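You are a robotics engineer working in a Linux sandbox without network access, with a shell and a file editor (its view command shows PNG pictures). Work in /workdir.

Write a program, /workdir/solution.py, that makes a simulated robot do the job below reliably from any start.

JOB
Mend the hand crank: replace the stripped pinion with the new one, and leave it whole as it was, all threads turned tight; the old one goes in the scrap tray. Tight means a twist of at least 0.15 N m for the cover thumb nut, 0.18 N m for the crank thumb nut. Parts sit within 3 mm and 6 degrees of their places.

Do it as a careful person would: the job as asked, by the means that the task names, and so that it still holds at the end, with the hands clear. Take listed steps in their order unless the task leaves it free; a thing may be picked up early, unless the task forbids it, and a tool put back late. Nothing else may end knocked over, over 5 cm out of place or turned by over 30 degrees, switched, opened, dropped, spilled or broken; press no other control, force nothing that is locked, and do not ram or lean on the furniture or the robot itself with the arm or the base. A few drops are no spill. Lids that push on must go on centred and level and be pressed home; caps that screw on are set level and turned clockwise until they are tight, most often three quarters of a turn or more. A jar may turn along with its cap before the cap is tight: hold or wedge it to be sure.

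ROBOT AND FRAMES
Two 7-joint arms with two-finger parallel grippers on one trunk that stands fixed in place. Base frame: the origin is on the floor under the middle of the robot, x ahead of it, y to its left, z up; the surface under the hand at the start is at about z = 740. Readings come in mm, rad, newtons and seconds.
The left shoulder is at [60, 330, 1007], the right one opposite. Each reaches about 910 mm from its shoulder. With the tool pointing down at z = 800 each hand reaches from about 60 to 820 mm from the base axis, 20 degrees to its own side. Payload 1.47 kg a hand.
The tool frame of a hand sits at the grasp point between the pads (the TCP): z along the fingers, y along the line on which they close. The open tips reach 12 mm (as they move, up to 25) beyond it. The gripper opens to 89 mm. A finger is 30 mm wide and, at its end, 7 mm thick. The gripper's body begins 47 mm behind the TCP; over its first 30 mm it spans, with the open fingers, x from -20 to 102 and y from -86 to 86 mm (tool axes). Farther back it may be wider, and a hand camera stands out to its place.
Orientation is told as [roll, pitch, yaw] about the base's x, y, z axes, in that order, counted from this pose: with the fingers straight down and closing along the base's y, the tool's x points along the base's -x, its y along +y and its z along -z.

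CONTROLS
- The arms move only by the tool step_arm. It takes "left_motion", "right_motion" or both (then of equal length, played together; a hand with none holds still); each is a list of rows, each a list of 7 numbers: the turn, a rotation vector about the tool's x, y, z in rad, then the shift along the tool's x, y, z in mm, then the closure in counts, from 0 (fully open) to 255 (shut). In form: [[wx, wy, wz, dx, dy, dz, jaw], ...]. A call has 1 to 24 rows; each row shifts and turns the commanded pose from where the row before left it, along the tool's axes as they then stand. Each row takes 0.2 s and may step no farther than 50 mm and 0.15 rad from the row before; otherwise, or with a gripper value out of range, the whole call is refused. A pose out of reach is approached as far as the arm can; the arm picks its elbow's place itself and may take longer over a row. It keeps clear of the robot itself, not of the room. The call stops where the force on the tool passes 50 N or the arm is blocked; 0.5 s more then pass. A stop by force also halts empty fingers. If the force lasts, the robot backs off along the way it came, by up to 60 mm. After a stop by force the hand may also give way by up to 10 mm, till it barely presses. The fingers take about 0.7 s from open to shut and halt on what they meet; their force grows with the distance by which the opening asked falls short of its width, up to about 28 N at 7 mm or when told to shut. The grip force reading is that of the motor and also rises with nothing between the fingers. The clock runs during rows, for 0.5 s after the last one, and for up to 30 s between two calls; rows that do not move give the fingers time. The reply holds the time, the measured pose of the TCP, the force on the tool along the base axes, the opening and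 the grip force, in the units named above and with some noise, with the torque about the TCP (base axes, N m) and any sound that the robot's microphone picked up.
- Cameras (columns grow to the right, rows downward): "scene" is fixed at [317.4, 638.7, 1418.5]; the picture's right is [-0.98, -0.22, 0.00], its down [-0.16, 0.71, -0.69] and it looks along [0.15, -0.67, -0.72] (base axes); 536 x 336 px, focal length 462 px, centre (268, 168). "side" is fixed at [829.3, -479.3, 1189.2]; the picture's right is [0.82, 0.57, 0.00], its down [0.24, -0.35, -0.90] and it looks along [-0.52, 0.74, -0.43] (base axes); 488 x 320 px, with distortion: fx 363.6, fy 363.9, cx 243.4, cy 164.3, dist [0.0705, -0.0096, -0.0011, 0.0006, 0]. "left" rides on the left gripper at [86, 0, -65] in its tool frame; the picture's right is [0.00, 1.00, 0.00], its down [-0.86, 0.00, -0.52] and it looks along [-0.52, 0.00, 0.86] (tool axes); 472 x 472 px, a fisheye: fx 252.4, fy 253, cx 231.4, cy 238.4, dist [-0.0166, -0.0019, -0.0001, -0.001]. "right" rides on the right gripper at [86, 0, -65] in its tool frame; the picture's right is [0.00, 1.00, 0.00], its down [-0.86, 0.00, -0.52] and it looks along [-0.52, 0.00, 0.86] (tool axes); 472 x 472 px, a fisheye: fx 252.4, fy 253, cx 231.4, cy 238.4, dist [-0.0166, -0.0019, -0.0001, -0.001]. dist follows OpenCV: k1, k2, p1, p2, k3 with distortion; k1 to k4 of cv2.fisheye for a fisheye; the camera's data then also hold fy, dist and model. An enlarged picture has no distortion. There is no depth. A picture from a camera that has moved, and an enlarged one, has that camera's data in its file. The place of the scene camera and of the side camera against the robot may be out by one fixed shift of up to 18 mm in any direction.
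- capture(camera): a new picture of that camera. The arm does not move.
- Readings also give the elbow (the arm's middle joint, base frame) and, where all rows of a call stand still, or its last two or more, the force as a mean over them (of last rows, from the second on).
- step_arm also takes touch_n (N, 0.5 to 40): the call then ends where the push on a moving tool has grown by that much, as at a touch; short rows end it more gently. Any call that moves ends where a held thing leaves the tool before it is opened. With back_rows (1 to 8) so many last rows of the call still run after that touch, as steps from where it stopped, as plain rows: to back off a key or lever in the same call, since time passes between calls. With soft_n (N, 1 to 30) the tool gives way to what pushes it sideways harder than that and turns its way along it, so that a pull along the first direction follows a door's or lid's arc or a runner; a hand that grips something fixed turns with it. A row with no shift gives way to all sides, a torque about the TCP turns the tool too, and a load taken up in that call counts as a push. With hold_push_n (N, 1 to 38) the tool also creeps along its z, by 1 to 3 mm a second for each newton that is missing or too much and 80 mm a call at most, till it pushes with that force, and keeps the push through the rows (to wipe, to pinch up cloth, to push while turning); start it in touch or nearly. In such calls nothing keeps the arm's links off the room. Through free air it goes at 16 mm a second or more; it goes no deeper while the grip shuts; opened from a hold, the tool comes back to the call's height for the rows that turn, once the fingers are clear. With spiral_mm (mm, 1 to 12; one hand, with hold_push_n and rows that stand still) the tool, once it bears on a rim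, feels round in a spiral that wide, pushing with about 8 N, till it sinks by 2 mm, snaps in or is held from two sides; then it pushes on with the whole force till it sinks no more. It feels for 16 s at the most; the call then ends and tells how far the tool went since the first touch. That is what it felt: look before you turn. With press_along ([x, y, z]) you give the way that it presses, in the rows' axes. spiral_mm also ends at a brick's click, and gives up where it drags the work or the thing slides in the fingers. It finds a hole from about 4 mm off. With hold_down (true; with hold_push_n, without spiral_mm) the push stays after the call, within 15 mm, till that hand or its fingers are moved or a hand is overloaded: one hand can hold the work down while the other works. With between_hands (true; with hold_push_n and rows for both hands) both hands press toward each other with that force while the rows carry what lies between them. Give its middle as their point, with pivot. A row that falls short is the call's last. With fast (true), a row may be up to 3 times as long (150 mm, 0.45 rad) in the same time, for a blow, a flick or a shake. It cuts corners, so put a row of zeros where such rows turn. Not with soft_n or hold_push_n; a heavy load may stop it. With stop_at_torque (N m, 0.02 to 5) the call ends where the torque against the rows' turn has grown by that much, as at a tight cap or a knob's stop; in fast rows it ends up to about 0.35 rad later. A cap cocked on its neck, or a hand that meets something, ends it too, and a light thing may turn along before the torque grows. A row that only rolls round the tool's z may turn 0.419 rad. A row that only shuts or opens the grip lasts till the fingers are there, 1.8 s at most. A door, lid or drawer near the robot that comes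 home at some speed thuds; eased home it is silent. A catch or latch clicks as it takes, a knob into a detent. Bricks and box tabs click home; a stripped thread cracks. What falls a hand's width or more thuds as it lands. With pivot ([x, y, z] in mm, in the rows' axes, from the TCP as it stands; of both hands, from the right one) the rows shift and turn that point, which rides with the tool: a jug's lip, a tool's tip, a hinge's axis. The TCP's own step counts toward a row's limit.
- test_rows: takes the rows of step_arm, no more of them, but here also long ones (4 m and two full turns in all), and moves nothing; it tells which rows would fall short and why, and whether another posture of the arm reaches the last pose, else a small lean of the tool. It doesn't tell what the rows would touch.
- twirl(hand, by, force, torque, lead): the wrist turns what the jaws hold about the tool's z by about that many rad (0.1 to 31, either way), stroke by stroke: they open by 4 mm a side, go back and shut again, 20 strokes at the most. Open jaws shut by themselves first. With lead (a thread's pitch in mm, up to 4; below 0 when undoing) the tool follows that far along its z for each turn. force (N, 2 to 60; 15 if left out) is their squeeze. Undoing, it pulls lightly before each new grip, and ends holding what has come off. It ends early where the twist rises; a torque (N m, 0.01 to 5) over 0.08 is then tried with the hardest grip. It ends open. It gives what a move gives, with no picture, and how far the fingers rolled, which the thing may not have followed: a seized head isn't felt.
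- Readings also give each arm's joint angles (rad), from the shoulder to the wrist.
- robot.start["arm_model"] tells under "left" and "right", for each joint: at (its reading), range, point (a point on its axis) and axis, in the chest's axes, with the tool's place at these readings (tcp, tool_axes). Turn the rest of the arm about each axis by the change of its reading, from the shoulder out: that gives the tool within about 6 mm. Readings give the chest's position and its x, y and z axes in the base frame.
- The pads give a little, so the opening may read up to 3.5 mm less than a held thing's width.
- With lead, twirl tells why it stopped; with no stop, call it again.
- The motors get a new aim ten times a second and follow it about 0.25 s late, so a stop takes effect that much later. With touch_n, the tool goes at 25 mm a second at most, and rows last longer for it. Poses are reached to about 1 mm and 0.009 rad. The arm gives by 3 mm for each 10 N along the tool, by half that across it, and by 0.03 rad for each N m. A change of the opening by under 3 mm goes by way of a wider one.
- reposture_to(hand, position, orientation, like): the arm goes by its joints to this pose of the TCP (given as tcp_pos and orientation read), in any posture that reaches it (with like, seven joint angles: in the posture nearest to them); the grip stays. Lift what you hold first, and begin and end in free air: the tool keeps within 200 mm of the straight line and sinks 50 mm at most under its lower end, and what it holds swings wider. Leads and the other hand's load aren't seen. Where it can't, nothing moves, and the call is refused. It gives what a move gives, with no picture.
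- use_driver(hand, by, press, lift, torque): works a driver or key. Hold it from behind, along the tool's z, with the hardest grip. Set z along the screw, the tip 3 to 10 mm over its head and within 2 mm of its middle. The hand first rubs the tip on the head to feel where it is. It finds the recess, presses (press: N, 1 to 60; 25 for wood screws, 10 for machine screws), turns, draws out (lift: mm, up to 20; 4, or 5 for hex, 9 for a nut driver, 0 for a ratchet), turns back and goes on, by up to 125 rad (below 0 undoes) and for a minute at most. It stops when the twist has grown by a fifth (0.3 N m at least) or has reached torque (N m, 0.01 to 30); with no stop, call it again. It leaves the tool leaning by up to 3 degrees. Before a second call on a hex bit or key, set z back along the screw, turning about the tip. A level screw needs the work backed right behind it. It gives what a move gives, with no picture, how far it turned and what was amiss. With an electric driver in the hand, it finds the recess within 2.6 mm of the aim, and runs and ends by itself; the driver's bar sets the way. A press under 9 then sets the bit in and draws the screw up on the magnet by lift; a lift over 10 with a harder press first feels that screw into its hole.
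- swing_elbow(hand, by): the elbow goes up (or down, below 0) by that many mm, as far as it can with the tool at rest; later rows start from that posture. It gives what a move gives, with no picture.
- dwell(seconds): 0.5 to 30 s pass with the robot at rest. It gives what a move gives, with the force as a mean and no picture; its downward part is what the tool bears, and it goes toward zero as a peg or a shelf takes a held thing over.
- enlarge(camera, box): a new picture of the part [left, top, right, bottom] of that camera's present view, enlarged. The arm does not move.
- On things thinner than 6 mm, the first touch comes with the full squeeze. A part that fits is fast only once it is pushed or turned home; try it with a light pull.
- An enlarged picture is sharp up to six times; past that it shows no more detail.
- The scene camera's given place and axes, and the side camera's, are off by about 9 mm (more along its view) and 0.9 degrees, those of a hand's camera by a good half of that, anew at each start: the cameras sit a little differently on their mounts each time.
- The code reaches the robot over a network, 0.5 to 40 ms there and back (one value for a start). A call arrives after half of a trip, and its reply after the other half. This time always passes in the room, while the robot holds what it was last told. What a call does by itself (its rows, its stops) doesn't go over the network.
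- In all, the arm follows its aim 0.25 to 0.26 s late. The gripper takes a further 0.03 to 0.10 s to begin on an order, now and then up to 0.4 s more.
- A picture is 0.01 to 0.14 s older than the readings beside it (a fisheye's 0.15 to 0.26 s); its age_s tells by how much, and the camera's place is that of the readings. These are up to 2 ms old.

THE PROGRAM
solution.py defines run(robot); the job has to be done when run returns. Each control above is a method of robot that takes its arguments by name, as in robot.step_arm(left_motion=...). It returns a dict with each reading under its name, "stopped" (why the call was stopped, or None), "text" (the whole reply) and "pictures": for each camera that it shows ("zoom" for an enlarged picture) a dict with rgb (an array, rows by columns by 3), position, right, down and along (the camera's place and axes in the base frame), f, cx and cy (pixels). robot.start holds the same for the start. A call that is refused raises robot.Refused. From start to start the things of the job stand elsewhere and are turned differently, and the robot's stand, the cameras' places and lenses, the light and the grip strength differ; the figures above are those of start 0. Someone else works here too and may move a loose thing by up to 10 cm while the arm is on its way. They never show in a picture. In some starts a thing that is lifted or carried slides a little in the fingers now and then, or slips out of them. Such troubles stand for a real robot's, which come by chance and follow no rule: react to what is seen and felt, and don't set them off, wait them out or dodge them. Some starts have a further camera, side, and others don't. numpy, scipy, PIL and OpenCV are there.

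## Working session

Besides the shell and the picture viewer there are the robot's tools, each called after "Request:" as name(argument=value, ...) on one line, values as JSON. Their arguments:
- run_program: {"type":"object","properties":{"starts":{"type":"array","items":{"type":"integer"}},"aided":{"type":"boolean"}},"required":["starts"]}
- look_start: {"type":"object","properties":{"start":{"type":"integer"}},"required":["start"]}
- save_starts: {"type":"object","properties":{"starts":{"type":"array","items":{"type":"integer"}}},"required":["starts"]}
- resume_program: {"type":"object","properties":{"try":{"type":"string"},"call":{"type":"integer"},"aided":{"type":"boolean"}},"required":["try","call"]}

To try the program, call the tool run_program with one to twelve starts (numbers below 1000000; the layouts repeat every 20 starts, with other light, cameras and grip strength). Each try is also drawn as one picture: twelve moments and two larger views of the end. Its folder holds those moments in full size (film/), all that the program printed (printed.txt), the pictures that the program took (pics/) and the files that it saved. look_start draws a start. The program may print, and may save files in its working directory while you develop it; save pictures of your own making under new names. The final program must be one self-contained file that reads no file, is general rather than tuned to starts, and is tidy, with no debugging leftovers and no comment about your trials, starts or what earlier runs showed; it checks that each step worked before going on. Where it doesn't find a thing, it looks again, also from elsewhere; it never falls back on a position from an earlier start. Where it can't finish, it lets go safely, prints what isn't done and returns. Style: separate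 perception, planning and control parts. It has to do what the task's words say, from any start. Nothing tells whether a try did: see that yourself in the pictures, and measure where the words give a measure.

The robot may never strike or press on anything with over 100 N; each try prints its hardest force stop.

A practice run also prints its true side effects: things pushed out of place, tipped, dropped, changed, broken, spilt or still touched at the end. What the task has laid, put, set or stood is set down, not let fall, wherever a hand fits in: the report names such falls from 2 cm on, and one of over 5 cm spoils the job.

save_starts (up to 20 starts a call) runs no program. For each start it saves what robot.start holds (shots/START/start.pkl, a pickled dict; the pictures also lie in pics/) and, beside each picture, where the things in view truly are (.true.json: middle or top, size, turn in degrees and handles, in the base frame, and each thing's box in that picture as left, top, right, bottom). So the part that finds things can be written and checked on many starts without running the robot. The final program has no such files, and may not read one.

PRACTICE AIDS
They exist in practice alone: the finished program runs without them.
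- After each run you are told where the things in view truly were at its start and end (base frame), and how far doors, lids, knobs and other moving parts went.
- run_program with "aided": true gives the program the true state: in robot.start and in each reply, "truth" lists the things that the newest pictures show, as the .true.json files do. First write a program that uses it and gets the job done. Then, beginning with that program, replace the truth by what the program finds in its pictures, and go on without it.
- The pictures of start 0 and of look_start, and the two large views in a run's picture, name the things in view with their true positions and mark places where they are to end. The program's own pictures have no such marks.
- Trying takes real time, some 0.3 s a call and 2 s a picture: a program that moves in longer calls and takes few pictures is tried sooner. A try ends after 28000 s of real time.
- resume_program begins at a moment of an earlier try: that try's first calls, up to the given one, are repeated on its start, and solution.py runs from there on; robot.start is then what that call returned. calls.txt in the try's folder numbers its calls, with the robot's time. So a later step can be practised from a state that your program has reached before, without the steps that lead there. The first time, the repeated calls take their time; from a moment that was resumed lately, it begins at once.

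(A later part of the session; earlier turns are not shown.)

```bash
cd /workdir && cat src/p6_work.py
```

```text
class Mover:
    """Takes the hand and its load about over the bench."""
    WAYPOINT, HOME = upright(SHOULDER + [450, -140, 0]), upright(SHOULDER + [410, -20, 0])

    def __init__(self, hand, bench):
        self.hand, self.bench = hand, bench
        self.part = self.hold = None

    @property
    def yaw(self):
        return yaw_of(self.hand.aim)

    def pass_over(self, goal):
        """Go over everything to a pose, or to as little above it as is safe. Tells whether it got there."""
        hand, relief = self.hand, Relief(self.bench.obstacles(), self.bench.floor + 12)
        bulk = filling(hand_boxes(hand.opening))
        if self.part:
            bulk = np.vstack([bulk, apply(self.hold, self.part.shape.solid.skin)])
        goal = relief.over(goal, bulk)
        way = relief.route(hand.way_to(goal, 25.0), bulk, 25.0)
        return hand.move(way[0]) and hand.follow(way) and hand.move(goal)

    def travel(self, goal):
        if not self.pass_over(goal) and not self.pass_over(goal):
            self.straighten()
            if not self.pass_over(goal):
                raise Failure("the arm can't get to where it is needed")

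    def rise(self, height):
        """Go straight up till the hand is at least so high over the mat."""
        self.hand.move(raised(self.hand.aim, max(self.bench.floor + height - self.hand.aim[2, 3], 0)))

    def retreat(self, by=24.0):
        self.hand.feel(backed_off(self.hand.aim, by), force=10, step=8.0)

    def straighten(self):
        """Bring the arm back to its plain posture, high over the mat."""
        self.rise(150)
        self.hand.move(self.WAYPOINT)
        self.hand.reposture(self.HOME)

    def keep_posture(self):
        if abs(self.hand.read("joint angles")[2]) > 0.7:
            self.straighten()


class Scout(Mover):
    """Goes and looks, and keeps what is known of the bench up to date."""

    def __init__(self, hand, bench):
        super().__init__(hand, bench)
        self.eye = Eye(hand)

    def see(self, points=None, margin=0.0):
        """A view, enlarged on some points if given, without what the hand's load hides."""
        view = self.eye.wide() if points is None else self.eye.close(points, margin)
        if self.part:
            view.block(apply(view.hand @ self.hold, self.part.shape.solid.skin))
        return view

    def survey(self):
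        """Two views from high up that take in the whole mat."""
        bench, views = self.bench, []
        middle = (bench.low + bench.high) / 2
        for aside in sorted((-170, 170), key=lambda y: abs(middle[1] + y - self.hand.aim[1, 3])):
            self.travel(viewpoint(at_height(middle + [50, aside], bench.floor), 0.0, 320))
            views.append(self.see())
        return views

    def chart(self, views, height=6.0):
        bench = self.bench
        return Chart(views, at_height((bench.low + bench.high) / 2, bench.floor + height), 480, bench.colour)

    def find_crank(self, views):
        """Where the crank roughly stands, by its edges within the large patches on the mat."""
        bench = self.bench
        for blob in self.chart(views).things(bench.low + 6, bench.high - 6)[:3]:
            if blob.area < 6000:
                break
            middle = at_height(blob.points.mean(axis=0), bench.floor)
            self.travel(viewpoint(middle, 0.0, 280))
            view = self.see(np.array([middle + [0, 0, 30]]), 115)
            pose, score = search(view, bench.crank_edges(), upright(middle), 60, np.radians(np.arange(0, 360, 4)), 2.0)
            if score > 0.3:
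                bench.body = pose
                return
        raise Failure("the crank is not to be seen")

    def calibrate(self):
        """Find the camera's mounting error and the mat's height from views all round the crank."""
        bench, views, poses = self.bench, [], []
        edges, middle = bench.crank_edges(), apply(bench.body, [18, 0, 50])
        for turn, pitch, ahead in ((1.5, 0, 0), (0.7, 0.3, 70), (0, -0.45, 0), (-0.7, 0, 90), (-1.5, 0, 0)):
            self.travel(looking_at(middle, azimuth(middle) + turn, 175 - 55 * pitch, ahead, pitch))
            view = self.see(apply(bench.body, edges.points), 12)
            pose = max((search(view, edges, raised(bench.body, dz), 18, np.radians([-4, -2, 0, 2, 4]))
                        for dz in (-8, 0, 8)), key=itemgetter(1))[0]
            pose = refine(view, edges, pose, (X, Y, Z, YAW), reaches=(2.0, 1.2))[0]
            pose, share = refine(view, edges, pose, range(6))
            if share > 0.45:
                views.append(view)
                poses.append(pose)
        if len(views) < 4:
            raise Failure("the crank is not to be made out")
        mount, pose, share = calibrate(views, poses, edges)
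        if share < 0.5:
            raise Failure("the views of the crank don't agree")
        self.eye.mount, bench.body, bench.floor = mount, pose, pose[2, 3]

    def touch_off(self):
        """Touch the top of the crank thumb nut with the fingertips, to tie the camera's heights to theirs."""
        bench, hand = self.bench, self.hand
        top = apply(bench.pose_of(bench.crank_nut), [0, 0, CRANK_NUT.solid.top + tip_reach(0)])
        touch = upright(top, bench.free_turn(bench.crank_nut)[0])
        hand.set_opening(0)
        self.travel(touch)
        if hand.feel(raised(touch, 6)) and not hand.feel(raised(touch, -5), 3.0, 0.7):
            rise = hand.pose[2, 3] - top[2]
            self.eye.shift(rise)
            bench.body, bench.floor = raised(bench.body, rise), bench.floor + rise
        self.retreat()

    def measure_crank(self, yaw):
        """Look down on the crank to learn exactly where it stands."""
        bench = self.bench
        for turn in (0, 0.8, -0.8):
            edges, middle = bench.crank_edges(), apply(bench.body, [22, 0, 16])
            self.travel(viewpoint(middle, yaw + turn, 190, 0 if self.part is bench.cover else 25))
            view = self.see(apply(bench.body, edges.points), 6)
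            guess = search(view, edges, bench.body, 14, np.radians(np.arange(-9, 10, 1.5)))[0]
            pose, share = max((refine(view, edges, start, (X, Y, YAW)) for start in (bench.body, guess)),
                              key=itemgetter(1))
            if share > 0.5:
                bench.body = pose
                return
            self.find_crank(self.survey())
        raise Failure("the crank is not to be made out")

    def measure_seat(self):
        """See past the held part where its seat is. Tells whether the crank is still there."""
        bench, seat = self.bench, self.part.seat
        edges = bench.crank_edges().where(lambda x, y, z: np.hypot(x - seat[0, 3], y) < 35 + 50 * (seat[0, 3] < 9))
        view = self.see(apply(bench.body, edges.points), 3)
        pose, share = refine(view, edges, bench.body, (X, Y), reaches=(1.2, 0.8, 0.5))
        if share > 0.4:
            bench.body = pose
        return share > 0.4

    def find_tray(self):
        """Look down on the scrap tray; search the mat for it if it is not where it was."""
        bench = self.bench
        middle = at_height(bench.tray[:3, 3], bench.floor + TRAY.top)
        self.travel(viewpoint(middle, azimuth(middle), 190))
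        trays = Chart([self.see()], middle, 200, bench.colour).trays(bench.low, bench.high)
        trays = trays or self.chart(self.survey(), TRAY.top).trays(bench.low, bench.high)
        if not trays:
            raise Failure("the scrap tray is not to be found")
        bench.tray = raised(trays[0].pose, -TRAY.top)

    def find(self, part, yaw):
        """Look from above at a loose part that stands about where it was, to learn exactly where."""
        shape = part.shape
        self.travel(viewpoint(part.loose[:3, 3], yaw, 140 + shape.solid.radius, 25))
        pose, share = fit_lying(self.see(apply(part.loose, shape.edges.points), 15), shape, part.loose, 12, 0.2)
        if share < 0.55:
            raise Lost(f"the {part.name} is not where it was")
        part.loose = pose

    def sight(self, shape, guess):
        """The pose of a part that is between the fingers, if it is seen there."""
        eye = apply(np.linalg.inv(guess) @ self.hand.pose, CAMERA)
        if eye[2] < 0.4 * np.linalg.norm(eye):
            return None
        pose, share = fit_gripped(self.eye.close(apply(guess, shape.edges.points), 7), shape, guess)
        return pose if share > 0.55 else None

    def check_hold(self):
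        """See how the part now sits in the fingers. Tells whether it was seen."""
        self.hand.settle()
        pose = self.sight(self.part.shape, self.hand.pose @ self.hold)
        if pose is not None:
            self.hold = np.linalg.inv(self.hand.pose) @ pose
        return pose is not None

    def strays(self, views, part=None):
        """The patches on the mat that no known thing, other than that part, accounts for."""
        bench = self.bench
        for view, (solid, pose) in product(views, bench.solids(without=part)):
            view.block_round(apply(pose, solid.skin), 6)
        clutter = cKDTree(bench.clutter[:, :2])
        return [blob for blob in self.chart(views).traces(bench.low + 6, bench.high - 6)
                if blob.area > 100 and np.mean(clutter.query(blob.points[:, :2])[0] > 8) > 0.4]

    def look_into(self, hideout, part, aside):
        """Look from four sides for a part in a hideout. Gives its likeliest pose there and how well that is seen."""
        bench, extent, views = self.bench, part.shape.solid.extent, []
        self.keep_posture()
        for turn, ahead in ((0, 0), (1.2, 90), (0, 110), (-1.2, 90)):
            self.travel(viewpoint(hideout.middle, azimuth(hideout.place) + turn + aside, 190 + 0.7 * extent, ahead))
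            views.append(self.see(np.array([hideout.middle]), hideout.reach + extent))
        return find_tumbled(views, bench.colour, part.shape, hideout, bench.solids(without=part))

    def locate(self, part, misses):
        """Search for a part till it is plainly seen, the more plainly the more grasps have missed. Gives its pose."""
        best = None, min(0.55 + 0.05 * misses, PLAINLY_SEEN)
        for aside in (0.0, 0.6):
            for hideout in self.bench.hideouts(part, self.strays(self.survey(), part)):
                with suppress(Failure):
                    best = max(best, self.look_into(hideout, part, aside), key=itemgetter(1))
                if best[1] > PLAINLY_SEEN + 0.04 * max(misses - 1, 0):
                    break
            if best[1] > PLAINLY_SEEN:
                break
        if best[0] is None:
            raise Failure(f"the {part.name} is not to be found")
        return best[0]


class Fitter(Scout):
    """Takes parts and puts them where they belong."""

    # ------------------------------------------------------------ taking

    def reach_for(self, part, yaw):
        """Bring the open fingers round a part, and see that it is between them. Gives its pose."""
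        bench, hand, shape, blocked = self.bench, self.hand, part.shape, []
        for _ in range(4):
            grasp = bench.grasp(part, yaw, blocked)
            look = self.measure_crank if part.seated else partial(self.find, part)
            look(yaw if grasp is None else yaw_of(grasp))
            grasp = bench.grasp(part, yaw, blocked)
            if grasp is None:
                raise (Failure if part.seated else Lost)(f"the hand can't get at the {part.name}")
            hand.set_opening(shape.width + 11)
            self.travel(grasp)
            if hand.feel(raised(grasp, 8), step=8.0) and hand.feel(grasp):
                expected = bench.pose_of(part) @ shape.stance
                pose = self.sight(shape, expected)
                if pose is not None and np.linalg.norm(pose[:3, 3] - expected[:3, 3]) < 4:
                    return pose
            if not part.seated:
                blocked.append(yaw_of(grasp))
            self.retreat()
        raise Failure(f"the fingers don't get round the {part.name}")

    def lift(self, part, pose, rise, force):
        """Lift the gripped part if it comes freely, else go back. Tells whether it came."""
        hand, start = self.hand, self.hand.aim
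        self.part, self.hold, part.held = part, np.linalg.inv(hand.pose) @ pose, True
        if hand.feel(raised(start, rise), force, force / 4):
            return True
        if hand.play(hand.way_to(start, 4.0), touch_n=20):
            hand.sync()
        self.part, self.hold, part.held = None, None, False
        return False

    def take(self, part, yaw):
        """Take up a part that stands loose or lies free on its seat."""
        hand, shape = self.hand, part.shape
        for _ in range(4):
            pose = self.reach_for(part, yaw)
            if hand.grip(shape.width) and self.lift(part, pose, shape.entry + 3 if part.seated else 8, 12):
                return
            hand.set_opening(shape.width + 11)
            self.retreat()
        raise Failure(f"the {part.name} can't be taken up")

    def grip_nut(self, part, expected):
        """See the nut on its thread between the open fingers, centre them and grip. Gives its pose."""
        seen = self.sight(part.shape, expected)
        pose = upright((expected if seen is None else seen)[:3, 3], self.yaw)
        self.hand.feel(pose @ part.shape.grip)
        if not self.hand.grip(part.shape.width):
            part.loose = pose
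            raise Lost(f"the {part.name} is not on its thread")
        return pose

    def turn_back(self, shape, yaw):
        """Open the fingers round a nut and roll the wrist to begin the next stroke."""
        hand = self.hand
        hand.set_opening(shape.width + 8)
        hand.roll(hand.turn_to(upright(hand.aim[:3, 3], yaw)))

    def unscrew(self, part):
        """Turn a nut off its thread and take it."""
        hand, shape = self.hand, part.shape
        low, high = self.bench.free_turn(part)
        pose = self.reach_for(part, low)
        seat = (self.bench.body @ part.seat)[2, 3]
        for _ in range(int(90 / (high - low))):
            pose = self.grip_nut(part, pose)
            turn = hand.turn_to(upright(hand.aim[:3, 3], high))
            hand.roll(turn, shape.lead)
            pose = upright(pose[:3, 3] + [0, 0, turn * shape.lead / (2 * np.pi)], self.yaw)
            if pose[2, 3] > seat + (THREAD_TURNS - 0.6) * shape.lead and self.lift(part, pose, 8, 4):
                return
            self.turn_back(shape, low)
        raise Failure(f"the {part.name} doesn't come off")

    # ------------------------------------------------------------ putting down

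    def let_go(self, loose):
        """Open the fingers; the part stays at that pose, or on its seat."""
        self.hand.set_opening(self.hand.opening + 9)
        self.part.loose, self.part.held = loose, False
        self.part = self.hold = None

    def set_down(self, place, yaw, pitch=0.0, slack=4.0):
        """Stand the held part on a place, unless something higher than the slack is there. Tells whether it did."""
        hand, part, shape = self.hand, self.part, self.part.shape
        self.travel(standing(shape, self.hold, place, yaw, pitch))
        known = self.check_hold()
        goal = clear_of_floor(standing(shape, self.hold, place, yaw, pitch), hand.opening, place[2])
        if hand.feel(raised(goal, 6), step=8.0):
            hand.feel(raised(goal, -12), 3.0, 1.2)
        if known and hand.pose[2, 3] > goal[2, 3] + slack:
            self.retreat()
            return False
        left = hand.pose @ self.hold
        self.let_go(left)
        pose = self.sight(shape, upright(at_height(left[:3, 3], place[2]), yaw_of(left)) @ shape.stance)
        self.retreat()
        if pose is None or tilt_of(pose) > 0.2 or abs(pose[2, 3] - place[2]) > 2.5:
            raise Lost(f"the {part.name} is not seen to stand")
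        part.loose = upright(at_height(pose[:3, 3], place[2]), yaw_of(pose))
        return True

    def park(self):
        """Put the held part down on the mat."""
        bench, shape = self.bench, self.part.shape
        for slack in (4.0, 4.0, 10.0, 30.0):
            place, yaw = bench.parking(shape, self.hold, self.hand.opening, self.hand.aim)
            if self.set_down(place, yaw, slack=slack):
                return
            bench.clutter = np.vstack([bench.clutter, place + [0, 0, 20]])
        raise Failure(f"the {self.part.name} can't be put down")

    def take_off(self, part):
        """Take a part off the crank, if it is still there, and put it aside."""
        if not part.seated:
            return
        if part.shape.lead:
            self.unscrew(part)
        else:
            self.take(part, yaw_of(self.bench.body))
        self.park()

    def scrap(self, part):
        """Put a part in the scrap tray."""
        bench = self.bench
        self.find_tray()
        for _ in range(5):
            if not part.held:
                self.take(part, self.yaw)
            self.set_down(*bench.scrapping(part.shape, self.hold, self.yaw))
            self.find_tray()
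            if not part.held and bench.in_tray(part.loose[:3, 3]):
                return
        raise Failure(f"the {part.name} can't be put in the tray")

    # ------------------------------------------------------------ putting on

    def press_on(self, goal):
        """Push the held part down to a pose, giving way sideways to its post. Tells whether it got there."""
        hand = self.hand
        for _ in range(3):
            before = hand.pose[2, 3]
            hand.feel(raised(hand.aim, goal[2, 3] - 3 - hand.aim[2, 3]), 6.0, 1.0)
            if hand.pose[2, 3] < goal[2, 3] + 1.5:
                return True
            if hand.pose[2, 3] > before - 0.3:
                break
            hand.sync()
            hand.feel(raised(hand.aim, 0.5))
        return False

    def slide_on(self, yaw, depth):
        """Slide the held part so far on to its post, with the hand as near to that yaw as the part allows.

        Tells whether it went on; it is not tried with a part that has slid in the fingers.
        """
        bench, hand, part = self.bench, self.hand, self.part
        for spread in (0.0, 1.2, 2.2):
            self.travel(raised(bench.placing(part, self.hold, yaw), part.shape.entry + 20))
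            if not (self.check_hold() and holds_well(part.shape, self.hold)):
                return False
            if not self.measure_seat():
                self.measure_crank(yaw)
                self.travel(raised(bench.placing(part, self.hold, yaw), part.shape.entry + 20))
            mouth = raised(bench.placing(part, self.hold, yaw), part.shape.entry)
            for angle in np.arange(5 if spread else 3) * 0.8 * np.pi:
                start = frame(spread * heading(angle)) @ mouth
                steps = ((8, 8.0), (4, 2.0), (2, 2.0)) if angle == 0 else ((2, 2.0),)
                if all(hand.feel(raised(start, rise), step=step) for rise, step in steps) \
                        and self.press_on(raised(start, -depth)):
                    return True
                hand.feel(raised(hand.aim, max(mouth[2, 3] + 3 - hand.aim[2, 3], 1)), force=15)
        return False

    def bring(self, part, yaw, depth):
        """Take a loose part and slide it on to its post; if that fails, put it down and take it anew."""
        for _ in range(4):
            self.measure_crank(yaw)
            self.take(part, yaw)
            if self.slide_on(yaw, depth):
                return
            self.park()
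        raise Failure(f"the {part.name} doesn't go on")

    def fit(self, part):
        """Put a loose part on its seat, and see it sit."""
        self.bring(part, yaw_of(self.bench.body), part.shape.entry)
        left = self.hand.pose @ self.hold
        self.let_go(None)
        pose = self.sight(part.shape, left)
        self.retreat()
        if pose is not None and not sits(part, self.bench.body, pose):
            part.loose = pose
            raise Lost(f"the {part.name} doesn't sit")

    def run_down(self, part, pose, low, high):
        """Turn a nut down its thread till it meets its seat. Gives its pose there, or where it binds."""
        shape, seat, stops = part.shape, self.bench.pose_of(part)[2, 3], 0
        for _ in range(int(90 / (high - low))):
            self.turn_back(shape, high)
            pose = self.grip_nut(part, pose)
            near = pose[2, 3] < seat + 1.5
            stopped = self.hand.roll(low - high, shape.lead, step=0.14 if near else 0.415, stop_at_torque=0.14)
            stops = stops + 1 if stopped else 0
            if stops > (0 if near else 2):
                break
        return pose

    def tighten(self, part, pose, low, high):
        """Turn a nut on in small steps till the wrist feels well over the torque asked. Tells whether it did."""
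        hand, shape = self.hand, part.shape
        for _ in range(5):
            self.turn_back(shape, high)
            pose = self.grip_nut(part, pose)
            if not sits(part, self.bench.body, pose):
                return False
            felt = [0.0] * 6
            for _ in range(int(min(high - low, 3.0) / 0.1)):
                hand.roll(-0.1)
                felt.append(hand.read("wrist_torque")[2])
                if np.mean(felt[-2:]) > shape.torque + 0.06 or np.mean(felt[-6:]) > shape.torque + 0.02:
                    return True
        return False

    def screw_on(self, part):
        """Set a loose nut on its thread and turn it tight; if it binds, take it off and begin again."""
        hand, shape = self.hand, part.shape
        for _ in range(3):
            low, high = self.bench.free_turn(part)
            self.bring(part, high, 3.5)
            pose = hand.pose @ self.hold
            with suppress(Lost):
                hand.roll(low - high, shape.lead, pose[:3, 3], stop_at_torque=0.15)
            self.let_go(None)
            pose = self.run_down(part, pose, low, high)
            tight = self.tighten(part, pose, low, high)
            hand.set_opening(shape.width + 8)
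            self.retreat()
            if tight:
                return
            part.loose = pose
            self.unscrew(part)
            self.park()
        raise Failure(f"the {part.name} doesn't turn tight")

    # ------------------------------------------------------------ setting right

    def stand_back(self):
        """Draw the hand up and away from where a part was lost."""
        hand = self.hand
        if self.part:
            pose = hand.pose @ self.hold
            self.let_go(upright(at_height(pose[:3, 3], self.bench.floor), yaw_of(pose)))
        self.retreat(40)
        self.rise(160)
        hand.set_opening(OPENINGS[-1])
        self.keep_posture()

    def make_room(self, part):
        """Slide the crank or the tray a little away from a part that lies too close to it for the fingers."""
        bench, hand = self.bench, self.hand
        self.find_tray()
        self.measure_crank(self.yaw)
        thing, moved, start, end = bench.clearing(part)
        hand.set_opening(PUSH_OPENING)
        self.travel(start)
        if hand.feel(start, step=8.0):
            hand.push(end)
            setattr(bench, thing, moved)
            hand.feel(start, 15.0)
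        self.retreat()
        self.measure_crank(self.yaw)
        self.find_tray()

    def rescue(self, part, missed):
        """Take a part however it lies, by a grasp unlike those that missed, and put it down as upright as may be."""
        hand = self.hand
        self.keep_posture()
        for grasp, width, opening in self.bench.rescues(part):
            if any(np.allclose(grasp, other, atol=[0.25, 0.25, 0.25, 10]) for other in missed):
                continue
            missed.append(grasp)
            hand.set_opening(opening)
            if self.pass_over(backed_off(grasp, 40)):
                break
        else:
            self.make_room(part)
            missed.clear()
            raise Lost(f"the {part.name} may have moved")
        if hand.feel(backed_off(grasp, 40), step=8.0) and hand.feel(backed_off(grasp, 8), step=8.0):
            hand.feel(grasp, 3.0, 1.5)
            if np.linalg.norm(hand.pose[:3, 3] - grasp[:3, 3]) < 4 and hand.grip(width):
                pose = frame(hand.pose[:3, 1] * (hand.pose[:3, 1] @ (hand.pose - grasp)[:3, 3])) @ part.loose
                if self.lift(part, pose, part.shape.entry + 3, 12):
                    missed.clear()
                    return self.park()
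        hand.set_opening(opening)
        raise Lost(f"the {part.name} was not caught")

    def recover(self, part):
        """Find a part that is not where it should be, and get it to stand on the mat where the hand can work."""
        bench, missed = self.bench, []
        for _ in range(10):
            with suppress(Lost):
                self.stand_back()
                pose = part.loose = self.locate(part, len(missed))
                stands = tilt_of(pose) < 0.25
                if not part.shape.lead and lies_on_seat(part, bench.body, pose):
                    part.loose = None
                    return
                if stands and abs(pose[2, 3] - bench.floor) < 3 and not bench.in_tray(pose[:3, 3]):
                    part.loose = upright(at_height(pose[:3, 3], bench.floor), yaw_of(pose))
                    if bench.grasp(part, self.yaw, least_room=6.0) is not None:
                        return
                if stands and part.shape.lead and distance(pose[:3, 3], (bench.body @ part.seat)[:3, 3]) < 3:
                    part.loose = levelled(pose)
                    self.unscrew(part)
                    return self.park()
                return self.rescue(part, missed)
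        raise Failure(f"the {part.name} can't be set upright")

    def give_up(self):
        """Put down what the hand holds and take it clear of everything."""
        with suppress(Failure):
            if self.part:
                self.park()
        if self.part:
            with suppress(Failure):
                self.hand.feel(raised(self.hand.aim, -200), step=8.0)
        self.hand.set_opening(self.hand.opening + 10)
        self.retreat()
        self.rise(200)


class Job:
    """The steps of the repair, in their order."""

    def __init__(self, robot):
        self.bench = Bench()
        self.fitter, self.idle_hand = Fitter(Hand(robot, "left"), self.bench), Hand(robot, "right")

    def steps(self):
        bench, fitter = self.bench, self.fitter
        off = bench.crank_nut, bench.crank_arm, *bench.cover_nuts, bench.cover
        return [("finding the things", self.look_round),
                *((f"taking off the {part.name}", partial(self.persist, fitter.take_off, part)) for part in off),
                ("scrapping the stripped pinion", partial(self.persist, fitter.scrap, bench.old_pinion)),
                *((f"putting on the {part.name}",
                   partial(self.persist, fitter.screw_on if part.shape.lead else fitter.fit, part))
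                  for part in (bench.new_pinion, *off[::-1])),
                ("checking the crank", self.inspect)]

    def persist(self, action, part):
        """Do something with a part; whenever the part gets lost, recover it and begin again."""
        for _ in range(7):
            self.fitter.keep_posture()
            with suppress(Lost):
                return action(part)
            self.fitter.recover(part)
        raise Failure(f"the {part.name} keeps getting away")

    def look_round(self):
        bench, scout, hand = self.bench, self.fitter, self.idle_hand
        rest = at_height(SHOULDERS["right"] + 330 * heading(-0.7), max(hand.pose[2, 3], 1060))
        hand.move(upright(rest, yaw_of(hand.pose) - 0.7 - azimuth(hand.pose[:3, 3], "right")))
        scout.hand.reposture(scout.HOME)
        views = []
        for _ in range(2):
            views += scout.survey()
            chart = scout.chart(views)
            bench.colour, (bench.low, bench.high) = chart.colour, chart.mat()
        scout.find_crank(views)
        scout.calibrate()
        scout.touch_off()
        for view in views:
            view.mount = scout.eye.mount
        chart = scout.chart(views)
        bench.low, bench.high = chart.mat()
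        trays = scout.chart(views[-2:], TRAY.top).trays(bench.low, bench.high)
        crank = cKDTree(apply(bench.body, BODY.skin)[:, :2])
        small = [blob for blob in chart.things(bench.low + 6, bench.high - 6)
                 if blob.area < 1500 and crank.query(blob.pose[:2, 3])[0] > 15]
        if not trays or not small:
            raise Failure("the scrap tray or the new pinion is not to be seen")
        bench.tray = raised(trays[0].pose, -TRAY.top)
        small.sort(key=lambda blob: abs(blob.size - 25).sum())
        bench.new_pinion.loose = upright(at_height(small[0].pose[:3, 3], bench.floor))
        for blob in scout.strays(views[-2:]):
            bench.clutter = np.vstack([bench.clutter, blob.points[::3] + [0, 0, 16]])

    def inspect(self):
        self.fitter.measure_crank(yaw_of(self.bench.body))
        self.fitter.rise(200)


def run(robot):
    job = Job(robot)
    steps = job.steps()
    for done, (name, step) in enumerate(steps):
        try:
            step()
        except (Failure, robot.Refused) as failure:
            job.fitter.give_up()
            print(f"Stopped: {failure}. Not done: {'; '.join(name for name, _ in steps[done:])}.")
            return
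```

```bash
cd /workdir && cat src/p5_hand.py; cat t24.py; cat t18.py; cat hooks.py
```

```text
# ================================================================ control

class Lost(Failure):
    """A part is not where it should be."""


class Hand:
    """An arm and its gripper. The hand's frame has x toward the camera and z up the arm."""
    TO_TOOL = np.array([1, -1, -1, 1, -1, -1])

    def __init__(self, robot, side):
        self.robot, self.side = robot, side
        self.sense = 1 if side == "left" else -1
        self.reply = robot.start
        self.jaw = 0.0
        self.load_width = None
        self.still = True
        self.sync()

    def read(self, name):
        return self.reply[f"{self.side}_{name}"]

    @property
    def pose(self):
        axes = Rotation.from_euler("xyz", self.read("orientation")).as_matrix()
        return frame(self.read("tcp_pos"), axes * [-1, -1, 1])

    @property
    def opening(self):
        return self.read("grip_width")

    def sync(self):
        """Take the measured pose for the commanded one."""
        self.aim, self.doubt = self.pose, np.ones(2)

    def call(self, name, **arguments):
        self.reply = getattr(self.robot, name)(**arguments)
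        self.still = name == "dwell"
        if self.load_width and self.opening < self.load_width - 8:
            self.load_width = None
            self.sync()
            raise Lost("a part slipped out of the fingers")
        return self.reply["stopped"]

    def settle(self):
        if not self.still:
            self.call("dwell", seconds=0.5)

    def play(self, poses, **options):
        """Follow some poses from the first, which is the commanded one. Gives why it stopped, if it did."""
        steps = [np.linalg.inv(a) @ b for a, b in zip(poses, poses[1:])]
        motions = [np.r_[Rotation.from_matrix(step[:3, :3]).as_rotvec(), step[:3, 3]] for step in steps]
        rows = [[*(motion * self.TO_TOOL).round(7).tolist(), self.jaw] for motion in motions]
        self.aim = poses[-1]
        for first in range(0, len(rows), 24):
            if self.call("step_arm", **{f"{self.side}_motion": rows[first:first + 24]}, **options):
                return self.reply["stopped"]
        return None

    def turn_to(self, goal):
        """The turn about the vertical to a pose that keeps the wrist within its range."""
        start, end = (azimuth(apply(pose, WRIST), self.side) for pose in (self.aim, goal))
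        return wrap(yaw_of(goal) - end) - wrap(yaw_of(self.aim) - start) + wrap(end - start)

    def way_to(self, goal, step):
        turn = self.turn_to(goal)
        angle = abs(turn) + np.arccos(np.clip(goal[:3, 2] @ self.aim[:3, 2], -1, 1))
        length = np.linalg.norm(goal[:3, 3] - self.aim[:3, 3])
        return sweep(self.aim, goal, turn, int(max(length / step, angle / 0.14)) + 1)

    def follow(self, way):
        """Go along some poses through free air. Tells whether it got to the last."""
        if self.play([self.aim, *way[1:]]):
            self.sync()
            return False
        return self._track(np.linalg.norm(way[-1][:3, 3] - way[0][:3, 3]), 1.5)

    def move(self, goal):
        return np.allclose(goal, self.aim, atol=[0.02, 0.02, 0.02, 2]) or self.follow(self.way_to(goal, 40.0))

    def feel(self, goal, force=4.0, step=4.0):
        """Go slowly to a pose, but only as far as a touch. Tells whether it got there."""
        length = np.linalg.norm(goal[:3, 3] - self.aim[:3, 3])
        if not self.play(self.way_to(goal, step), touch_n=force):
            return self._track(length, 0.15)
        if distance(self.pose[:3, 3], goal[:3, 3]) < 2:
            self.aim = raised(goal, self.pose[2, 3] - goal[2, 3])
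        else:
            self.sync()
        return False

    def push(self, goal, force=36.0):
        """Push something along to a pose, aiming beyond it by as much as the arm gives."""
        if not self.play(self.way_to(goal, 2.0), touch_n=force):
            short = np.clip((goal - self.pose)[:3, 3], -15, 15) * [1, 1, 0]
            self.play(self.way_to(frame(short) @ goal, 2.0), touch_n=force)
        if self.reply["stopped"]:
            self.sync()

    def _track(self, length, noise):
        """Improve the estimate of the commanded pose by a reading, which scatters round it."""
        shift = self.pose[:3, 3] - self.aim[:3, 3]
        lean = Rotation.from_matrix(self.pose[:3, :3] @ self.aim[:3, :3].T).as_rotvec()
        if np.linalg.norm(shift) > 8 or np.linalg.norm(lean) > 0.04:
            self.sync()
            return False
        self.doubt += [0.02 + (0.003 * length) ** 2, 0.03]
        gain = self.doubt / (self.doubt + [noise, 1.0])
        self.doubt *= 1 - gain
        self.aim = frame(self.aim[:3, 3] + gain[0] * shift,
                         Rotation.from_rotvec(gain[1] * lean).as_matrix() @ self.aim[:3, :3])
        return True

    def set_opening(self, opening):
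        self.load_width = None
        if closure(opening) != self.jaw:
            self.jaw = closure(opening)
            self.play([self.aim, self.aim])

    def grip(self, width):
        """Shut the fingers. Tells whether they hold something of that width."""
        self.set_opening(0)
        if abs(self.opening - width) < 3:
            self.load_width = self.opening
        return self.load_width is not None

    def roll(self, angle, lead=0.0, axis=None, step=0.415, **options):
        """Turn anticlockwise about an upright axis, by default the hand's, following a thread of that lead."""
        count = int(abs(angle) / step) + 1
        pivot = self.aim if axis is None else frame(axis)
        turn = upright([0, 0, lead * angle / count / (2 * np.pi)], angle / count)
        poses = [pivot @ np.linalg.matrix_power(turn, k) @ np.linalg.inv(pivot) @ self.aim for k in range(count + 1)]
        stopped = self.play(poses, fast=bool(lead) and step > 0.15, **options)
        if stopped:
            self.sync()
        return stopped

    def reposture(self, goal):
        """Go to a pose in the posture with the elbow over the line from the shoulder to the hand."""
        bearing = float(azimuth(goal[:3, 3], self.side))
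        wrist = float(wrap(yaw_of(goal) - bearing))
        angles = Rotation.from_matrix(goal[:3, :3] * [-1, -1, 1]).as_euler("xyz")
        with suppress(self.robot.Refused):
            self.call("reposture_to", hand=self.side, position=goal[:3, 3].tolist(), orientation=angles.tolist(),
                      like=[-self.sense * bearing, 0.3, 0.0, 1.7, 0.0, 1.3, self.sense * wrist])
        self.sync()


class Eye:
    """The camera on a hand."""

    def __init__(self, hand):
        self.robot, self.hand = hand.robot, hand
        self.lens = hand.robot.start["pictures"][hand.side]
        self.place = np.linalg.inv(hand.pose) @ camera_pose(self.lens)
        self.mount = np.eye(4)

    def shift(self, rise):
        """Take the camera to sit so much farther up the arm."""
        self.mount = np.linalg.inv(self.place) @ raised(self.place @ self.mount, rise)

    def wide(self):
        self.hand.settle()
        return self._view(self.robot.capture(camera=self.hand.side)["pictures"][self.hand.side])

    def close(self, points, margin):
        """An enlarged view of those points that are in sight, with a margin round them."""
        self.hand.settle()
        camera = self.hand.pose @ self.place @ self.mount
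        size = np.array(np.shape(self.lens["rgb"])[1::-1])
        pixels = project(self.lens, camera, points)
        shown = np.linalg.norm(pixels - size / 2, axis=1) < 0.42 * size[0]
        shown &= ~behind_hand(self.hand.pose, self.hand.opening, camera[:3, 3], points)
        if not shown.any():
            return self.wide()
        margin *= self.lens["f"] / np.linalg.norm(points[shown] - camera[:3, 3], axis=1).mean()
        low, high = pixels[shown].min(axis=0) - margin, pixels[shown].max(axis=0) + margin
        half = np.clip((high - low) / 2, 40, size / 2)
        middle = np.clip((low + high) / 2, half, size - half)
        corners = np.r_[middle - half, middle + half].round().astype(int).tolist()
        return self._view(self.robot.enlarge(camera=self.hand.side, box=corners)["pictures"]["zoom"])

    def _view(self, picture):
        return View(picture, self.mount, self.hand.pose, self.hand.opening)
from t18 import *
def R(p,e):return frame(p,Rotation.from_euler('xyz',e,degrees=True).as_matrix())
for run,pose in (('033_start219',R([534.7,47.2,757.6],[18.9,38.1,108.1])),('035_start224',R([656.6,164.7,765.4],[178.8,-2.1,-124.6])),
  ('035_start234',R([348.1,-74.2,762.1],[-88.9,40.3,4.5])),('035_start220',R([453.4,196.6,817.1],[-117.2,-5.8,-46.9])),('040_start244',R([600.9,148.7,751.9],[0,0,43]))):
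    b,d=bench_of(run);nm=[x for x in d['stack'] if x.startswith('locate')][0].split(':')[1]
    p=min([q for q in b.parts if q.name==nm and not q.seated],key=lambda n:distance(n.loose[:3,3],pose[:3,3]));p.loose=pose;t0=time.time()
    if next(b.rescues(p),None):print(run,'direct');continue
    try:r=b.clearing(p);print(run,r[0],PP(r[1]),PP(r[2]),'%.0fs'%(time.time()-t0))
    except Failure as e:
        print(run,e,[(len(list(pushes(b.body@s,b.obstacles()))),slides_freely(apply(b.body,BODY.skin),b.body@s,b.obstacles())) for s in BODY_SIDES])
exec(open('/workdir/dev.py').read())
import time
def bench_of(run,tag='locate',k=-1):
    V=views(run);d=[v for v in V.values() if tag in v.tag][k].d;b=Bench()
    for k in('body','tray','floor','colour','low','high','clutter'):setattr(b,k,d[k])
    for p,l in zip(b.parts,d['loose']):p.loose=l
    return b,d
if __name__=='__main__':
    b,d=bench_of('031_start206')
    print(b.low,b.high,b.floor,PP(b.body),[ (p.name,p.loose is not None and PP(p.loose)) for p in b.parts])
    for t in d['truth']:print(t['name'],t.get('centre'),t.get('size'),t.get('turn'),t.get('tilt'))

# ---- development hooks
import pickle as _pk, time as _tm, os as _os, json as _js, traceback as _tb, sys as _sys
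CFG=_js.load(open('/workdir/cfg.json'))
np.set_printoptions(precision=2,suppress=True,linewidth=200)
_S=dict(calls=0,t=0,depth=0,views=0,truth={},stack=[])
def log(*a):
    with open('log.txt','a') as f:f.write('%6.1f #%d '%(_S['t'],_S['calls'])+' '*_S['depth']+' '.join(str(x) for x in a)+'\n')
def P(p):
    if p is None:return 'None'
    e=np.degrees(Rotation.from_matrix(p[:3,:3]).as_euler('xyz'))
    return '(%.1f %.1f %.1f | %.1f %.1f %.1f)'%(*p[:3,3],*e)
def _fmt(x):
    if isinstance(x,np.ndarray) and x.shape==(4,4):return P(x)
    if isinstance(x,Part):return x.name
    if isinstance(x,Shape):return [k for k,v in globals().items() if v is x][0]
    if isinstance(x,(float,np.floating)):return '%.2f'%x
    if isinstance(x,(tuple,list)):return '['+' '.join(_fmt(y) for y in x[:5])+']'
    if isinstance(x,View):return 'v%d'%x.id
    if isinstance(x,(Edges,Mover,Job,Hand,Bench,Chart,Solid)) or callable(x):return ''
    if isinstance(x,np.ndarray) and x.size>6:return ''
    return str(x)[:100]
class _Proxy:
    def __init__(s,r):s._r=r;s.start=r.start;s.Refused=r.Refused
    def __getattr__(s,name):
        f=getattr(s._r,name)
        def g(**k):
            _S['calls']+=1
            try:r=f(**k)
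            except s.Refused as e:log('REFUSED',name,str(e)[:300]);raise
            _S['t']=r.get('time_s',_S['t'])
            for t in r.get('truth') or []:_S['truth'][t['name']]=t
            _S['last_truth']=r.get('truth') or _S.get('last_truth')
            if name not in('capture','enlarge','dwell','test_rows'):
                h=k.get('hand') or ('left' if 'left_motion' in k else 'right');m=k.get(h+'_motion')
                o=' '.join('%s=%s'%(a[:5],b) for a,b in k.items() if 'motion' not in a and a not in('hand','like','position','orientation') and b)
                snd=[l for l in r['text'].split('\n') if (':' not in l[:24] or l.startswith(('sound','heard','micro'))) and 'joints allow' not in l and 'stopped' not in l]
                log('.',name if not m else 'r%d'%len(m),o,r[h+'_tcp_pos'],np.round(r[h+'_orientation'],2),'F',r[h+'_ft_force'],'T',r[h+'_wrist_torque'][2],'w',r[h+'_grip_width'],'j',np.round(np.array(r[h+'_joint angles'])[[0,1,2,6]],1),('STOP '+r['stopped']) if r['stopped'] else '',' '.join(snd)[:300])
            return r
        return g
def _trace(owner,name,before=True):
    f=owner[name] if isinstance(owner,dict) else getattr(owner,name)
    def g(*a,**k):
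        args=' '.join(x for x in map(_fmt,a) if x)
        if before:log('>',name,args)
        _S['depth']+=1;_S['stack'].append(name+(':'+a[1].name if len(a)>1 and isinstance(a[1],Part) else ''))
        try:r=f(*a,**k)
        except Failure as e:
            if not hasattr(e,'told'):log('!!',name,type(e).__name__,e,'in','/'.join(x.split(':')[0] for x in _S['stack']));e.told=1
            raise
        finally:_S['depth']-=1;_S['stack'].pop()
        if r is not None and not(name=='refine' and _S['stack'] and _S['stack'][-1].startswith('fit_')):log('<',name,'' if before else args[:70],'=',_fmt(r))
        return r
    if isinstance(owner,dict):owner[name]=g
    else:setattr(owner,name,g)
for _c in(Mover,Scout,Fitter):
  for _n,_f in list(vars(_c).items()):
    if callable(_f) and not _n.startswith('_') and _n not in('see','chart','retreat','travel','pass_over','rise','keep_posture','strays','sight','look_into'):_trace(_c,_n,_n not in('check_hold','grip_nut','turn_back','let_go','measure_seat'))
_ft0=find_tumbled
def find_tumbled(views,colour,shape,h,others):
    nm=_S['stack'][-1].split(':')[1];ts=[t for v in views[::-1] for t in v.truth or [] if t['name']==nm]
    with open('tumbled.pkl','ab') as f:_pk.dump(dict(ids=[v.id for v in views],part=nm,place=h.place,reach=h.reach,rise=h.rise,likely=h.likely,others=[([k for k,v in globals().items() if k.isupper() and(v is s or getattr(v,'solid',0) is s and isinstance(v,Shape))][0],p) for s,p in others]),f)
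    r=_ft0(views,colour,shape,h,others);e=''
    if ts and r[0] is not None:
        m=apply(r[0],shape.solid.middle);t=min(ts,key=lambda t:np.linalg.norm(m-t['centre']));e='err %.0f tilt %.0f/%s z%.0f'%(np.linalg.norm(m-t['centre']),np.degrees(tilt_of(r[0])),t.get('tilt'),t['centre'][2]-h.place[2])
    log('< find_tumbled v%d'%views[0].id,_fmt(shape),h.place[:2].round(0),'H%.0f'%h.rise,'m=%.2f'%r[1],e,'=',_fmt(r[0]));return r
for _n in('refine','fit_gripped','fit_lying','calibrate'):_trace(globals(),_n,False)
for _n in('parking','free_turn','scrapping','clearing'):_trace(Bench,_n,False)
_view0=Eye._view
def _view(s,pic):
    v=_view0(s,pic);_S['views']+=1;v.id=_S['views'];v.truth=_S.get('last_truth');w=_S['job'].fitter;b=w.bench
    d=dict(pic);d['rgb']=cv2.imencode('.jpg',np.asarray(pic['rgb']),[1,97,cv2.IMWRITE_JPEG_SAMPLING_FACTOR,cv2.IMWRITE_JPEG_SAMPLING_FACTOR_444])[1]
    with open('views.pkl','ab') as f:_pk.dump(dict(id=v.id,picture=d,mount=s.mount,hand=v.hand,opening=v.opening,stack=list(_S['stack']),step=_S.get('step'),body=b.body,tray=b.tray,floor=b.floor,hold=w.hold,part=w.part and w.part.name,loose=[p.loose for p in b.parts],held=[p.held for p in b.parts],truth=_S.get('last_truth'),colour=b.colour,low=b.low,high=b.high,clutter=b.clutter),f)
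    return v
Eye._view=_view
def _state(job):
    b=job.bench;w=job.fitter
    return dict(bench={k:v for k,v in vars(b).items() if not isinstance(v,(Part,list))},parts=[{k:v for k,v in vars(p).items() if k!='shape'} for p in b.parts],
        hand={k:v for k,v in vars(w.hand).items() if k not in('robot','reply')},reply={k:v for k,v in w.hand.reply.items() if k!='pictures'},eye={k:v for k,v in vars(w.eye).items() if k not in('robot','hand')},calls=_S['calls'],views=_S['views'])
_steps0=Job.steps
def _steps(job):
    _S['job']=job;out=[]
    for i,(n,f) in enumerate(_steps0(job)):
        def g(i=i,n=n,f=f):
            _S['step']=i;log('=====',i,n,'cpu %.0f'%_tm.process_time());_pk.dump(_state(job),open('ck%d.pkl'%i,'wb'));f()
        out.append((n,g))
    if CFG.get('exp'):
        def e():
            _S['step']=99;exec(open('/workdir/'+CFG['exp']).read(),dict(globals(),job=job))
        return out[_S.get('first',0):CFG.get('last',0)]+[('exp',e)]
    return out[_S.get('first',0):CFG.get('last',99)]
Job.steps=_steps
_init0=Job.__init__
def _init(job,robot):
    ck=None
    if 'left' not in robot.start.get('pictures',{}) or robot.start.get('time_s',1)>0:
        for d,i in CFG.get('resume',[]):
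            c=_pk.load(open('/workdir/runs/%s/ck%d.pkl'%(d,i),'rb'))
            if _os.getcwd().endswith('_'+d.split('_')[1]):ck=c;_S['first']=i
        robot.start=dict(ck['reply'],pictures={'left':ck['eye']['lens']})
    _init0(job,robot)
    if ck:
        w=job.fitter;vars(job.bench).update(ck['bench']);_S['calls']=ck['calls'];_S['views']=ck['views']
        for p,d in zip(job.bench.parts,ck['parts']):vars(p).update(d)
        vars(w.hand).update(ck['hand']);vars(w.eye).update(ck['eye'])
Job.__init__=_init
if CFG.get('chaos'):
    _rng=np.random.default_rng(int(_os.getcwd().split('start')[-1])+CFG.get('seed',0)) if 'start' in _os.getcwd() else None
    _po0=Mover.pass_over;_follow0=Hand.follow;_done=set()
    def _po(w,goal):
        if w.part and _S['step'] not in _done and _S['t']<CFG.get('until',1e9):
            _done.add(_S['step'])
            if int(_os.getcwd().split('start')[-1]) in CFG.get('edge',[]):
                if w.part.shape.small and _S['step'] in(1,4,6,7):
                    b=w.bench;h=w.hand;p=np.array([b.high[0]+_rng.uniform(14,24),np.clip(b.body[1,3]+_rng.uniform(-60,60),120,330),b.floor+_rng.uniform(28,45)])
                    g=pitched(p,azimuth(p)-2.65,_rng.choice([0,.3,.55]));g=frame(p-apply(g@w.hold,[0,0,28]))@g;_po0(w,g);h.feel(g,step=8.)
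                    log('CHAOS drop',w.part.name,'edge',P(h.pose@w.hold));h.set_opening(h.opening+12);w.retreat(40);h.move(frame([-80,0,80])@h.aim);raise Lost('chaos')
            elif _os.getcwd().split('start')[-1] in CFG.get('corner',{}):
                spec=CFG['corner'][_os.getcwd().split('start')[-1]].get(str(_S['step']))
                if spec:
                    b=w.bench;h=w.hand;base=getattr(b,spec[0]);ob=b.obstacles();bx=hand_boxes(h.opening+6);roll=spec[4] if len(spec)>4 else 0
                    def opts():
                        for z in range(spec[3],80,3):
                            for y in np.arange(12)*np.pi/6:
                                g=pitched([0,0,0],yaw_of(base)+y,roll);g=frame(apply(base,[spec[1],spec[2],z])-w.part.shape.solid.foot(g@w.hold))@g
                                if within_reach(g) and all(clearance(raised(g,k),bx,ob)>2 for k in range(0,100,15)):yield g
                    g=next(opts());_po0(w,g);h.feel(g,step=4.)
                    log('CHAOS drop',w.part.name,'corner',P(np.linalg.inv(base)@h.pose@w.hold));h.set_opening(h.opening+6);w.retreat(40);raise Lost('chaos')
            elif _rng.random()<CFG['chaos']:_S['drop']=1
        return _po0(w,goal)
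    def _follow(h,way):
        if _S.get('drop') and h.load_width and distance(way[0][:3,3],way[-1][:3,3])>30:
            _S['drop']=0;w=_S['job'].fitter;k=_rng.integers(0,len(way)-1);poses=[h.aim,*way[1:]][:k+4]
            steps=[np.linalg.inv(a)@b for a,b in zip(poses,poses[1:])]
            rows=[[*(np.r_[Rotation.from_matrix(s[:3,:3]).as_rotvec(),s[:3,3]]*h.TO_TOOL).round(7).tolist(),255. if i<k else closure(h.opening+10)] for i,s in enumerate(steps)]
            log('CHAOS drop',w.part.name,'row %d/%d'%(k,len(way)-1),P(poses[k]@w.hold));h.load_width=None;h.jaw=rows[-1][-1]
            for f in range(0,len(rows),24):h.call('step_arm',left_motion=rows[f:f+24])
            h.sync();raise Lost('chaos')
        return _follow0(h,way)
    Mover.pass_over=_po;Hand.follow=_follow
_run0=run
def run(robot):
    try:_run0(_Proxy(robot))
    except Exception:log('CRASH',_tb.format_exc());print(_tb.format_exc()[-600:])
    log('END cpu %.0f'%_tm.process_time())
```

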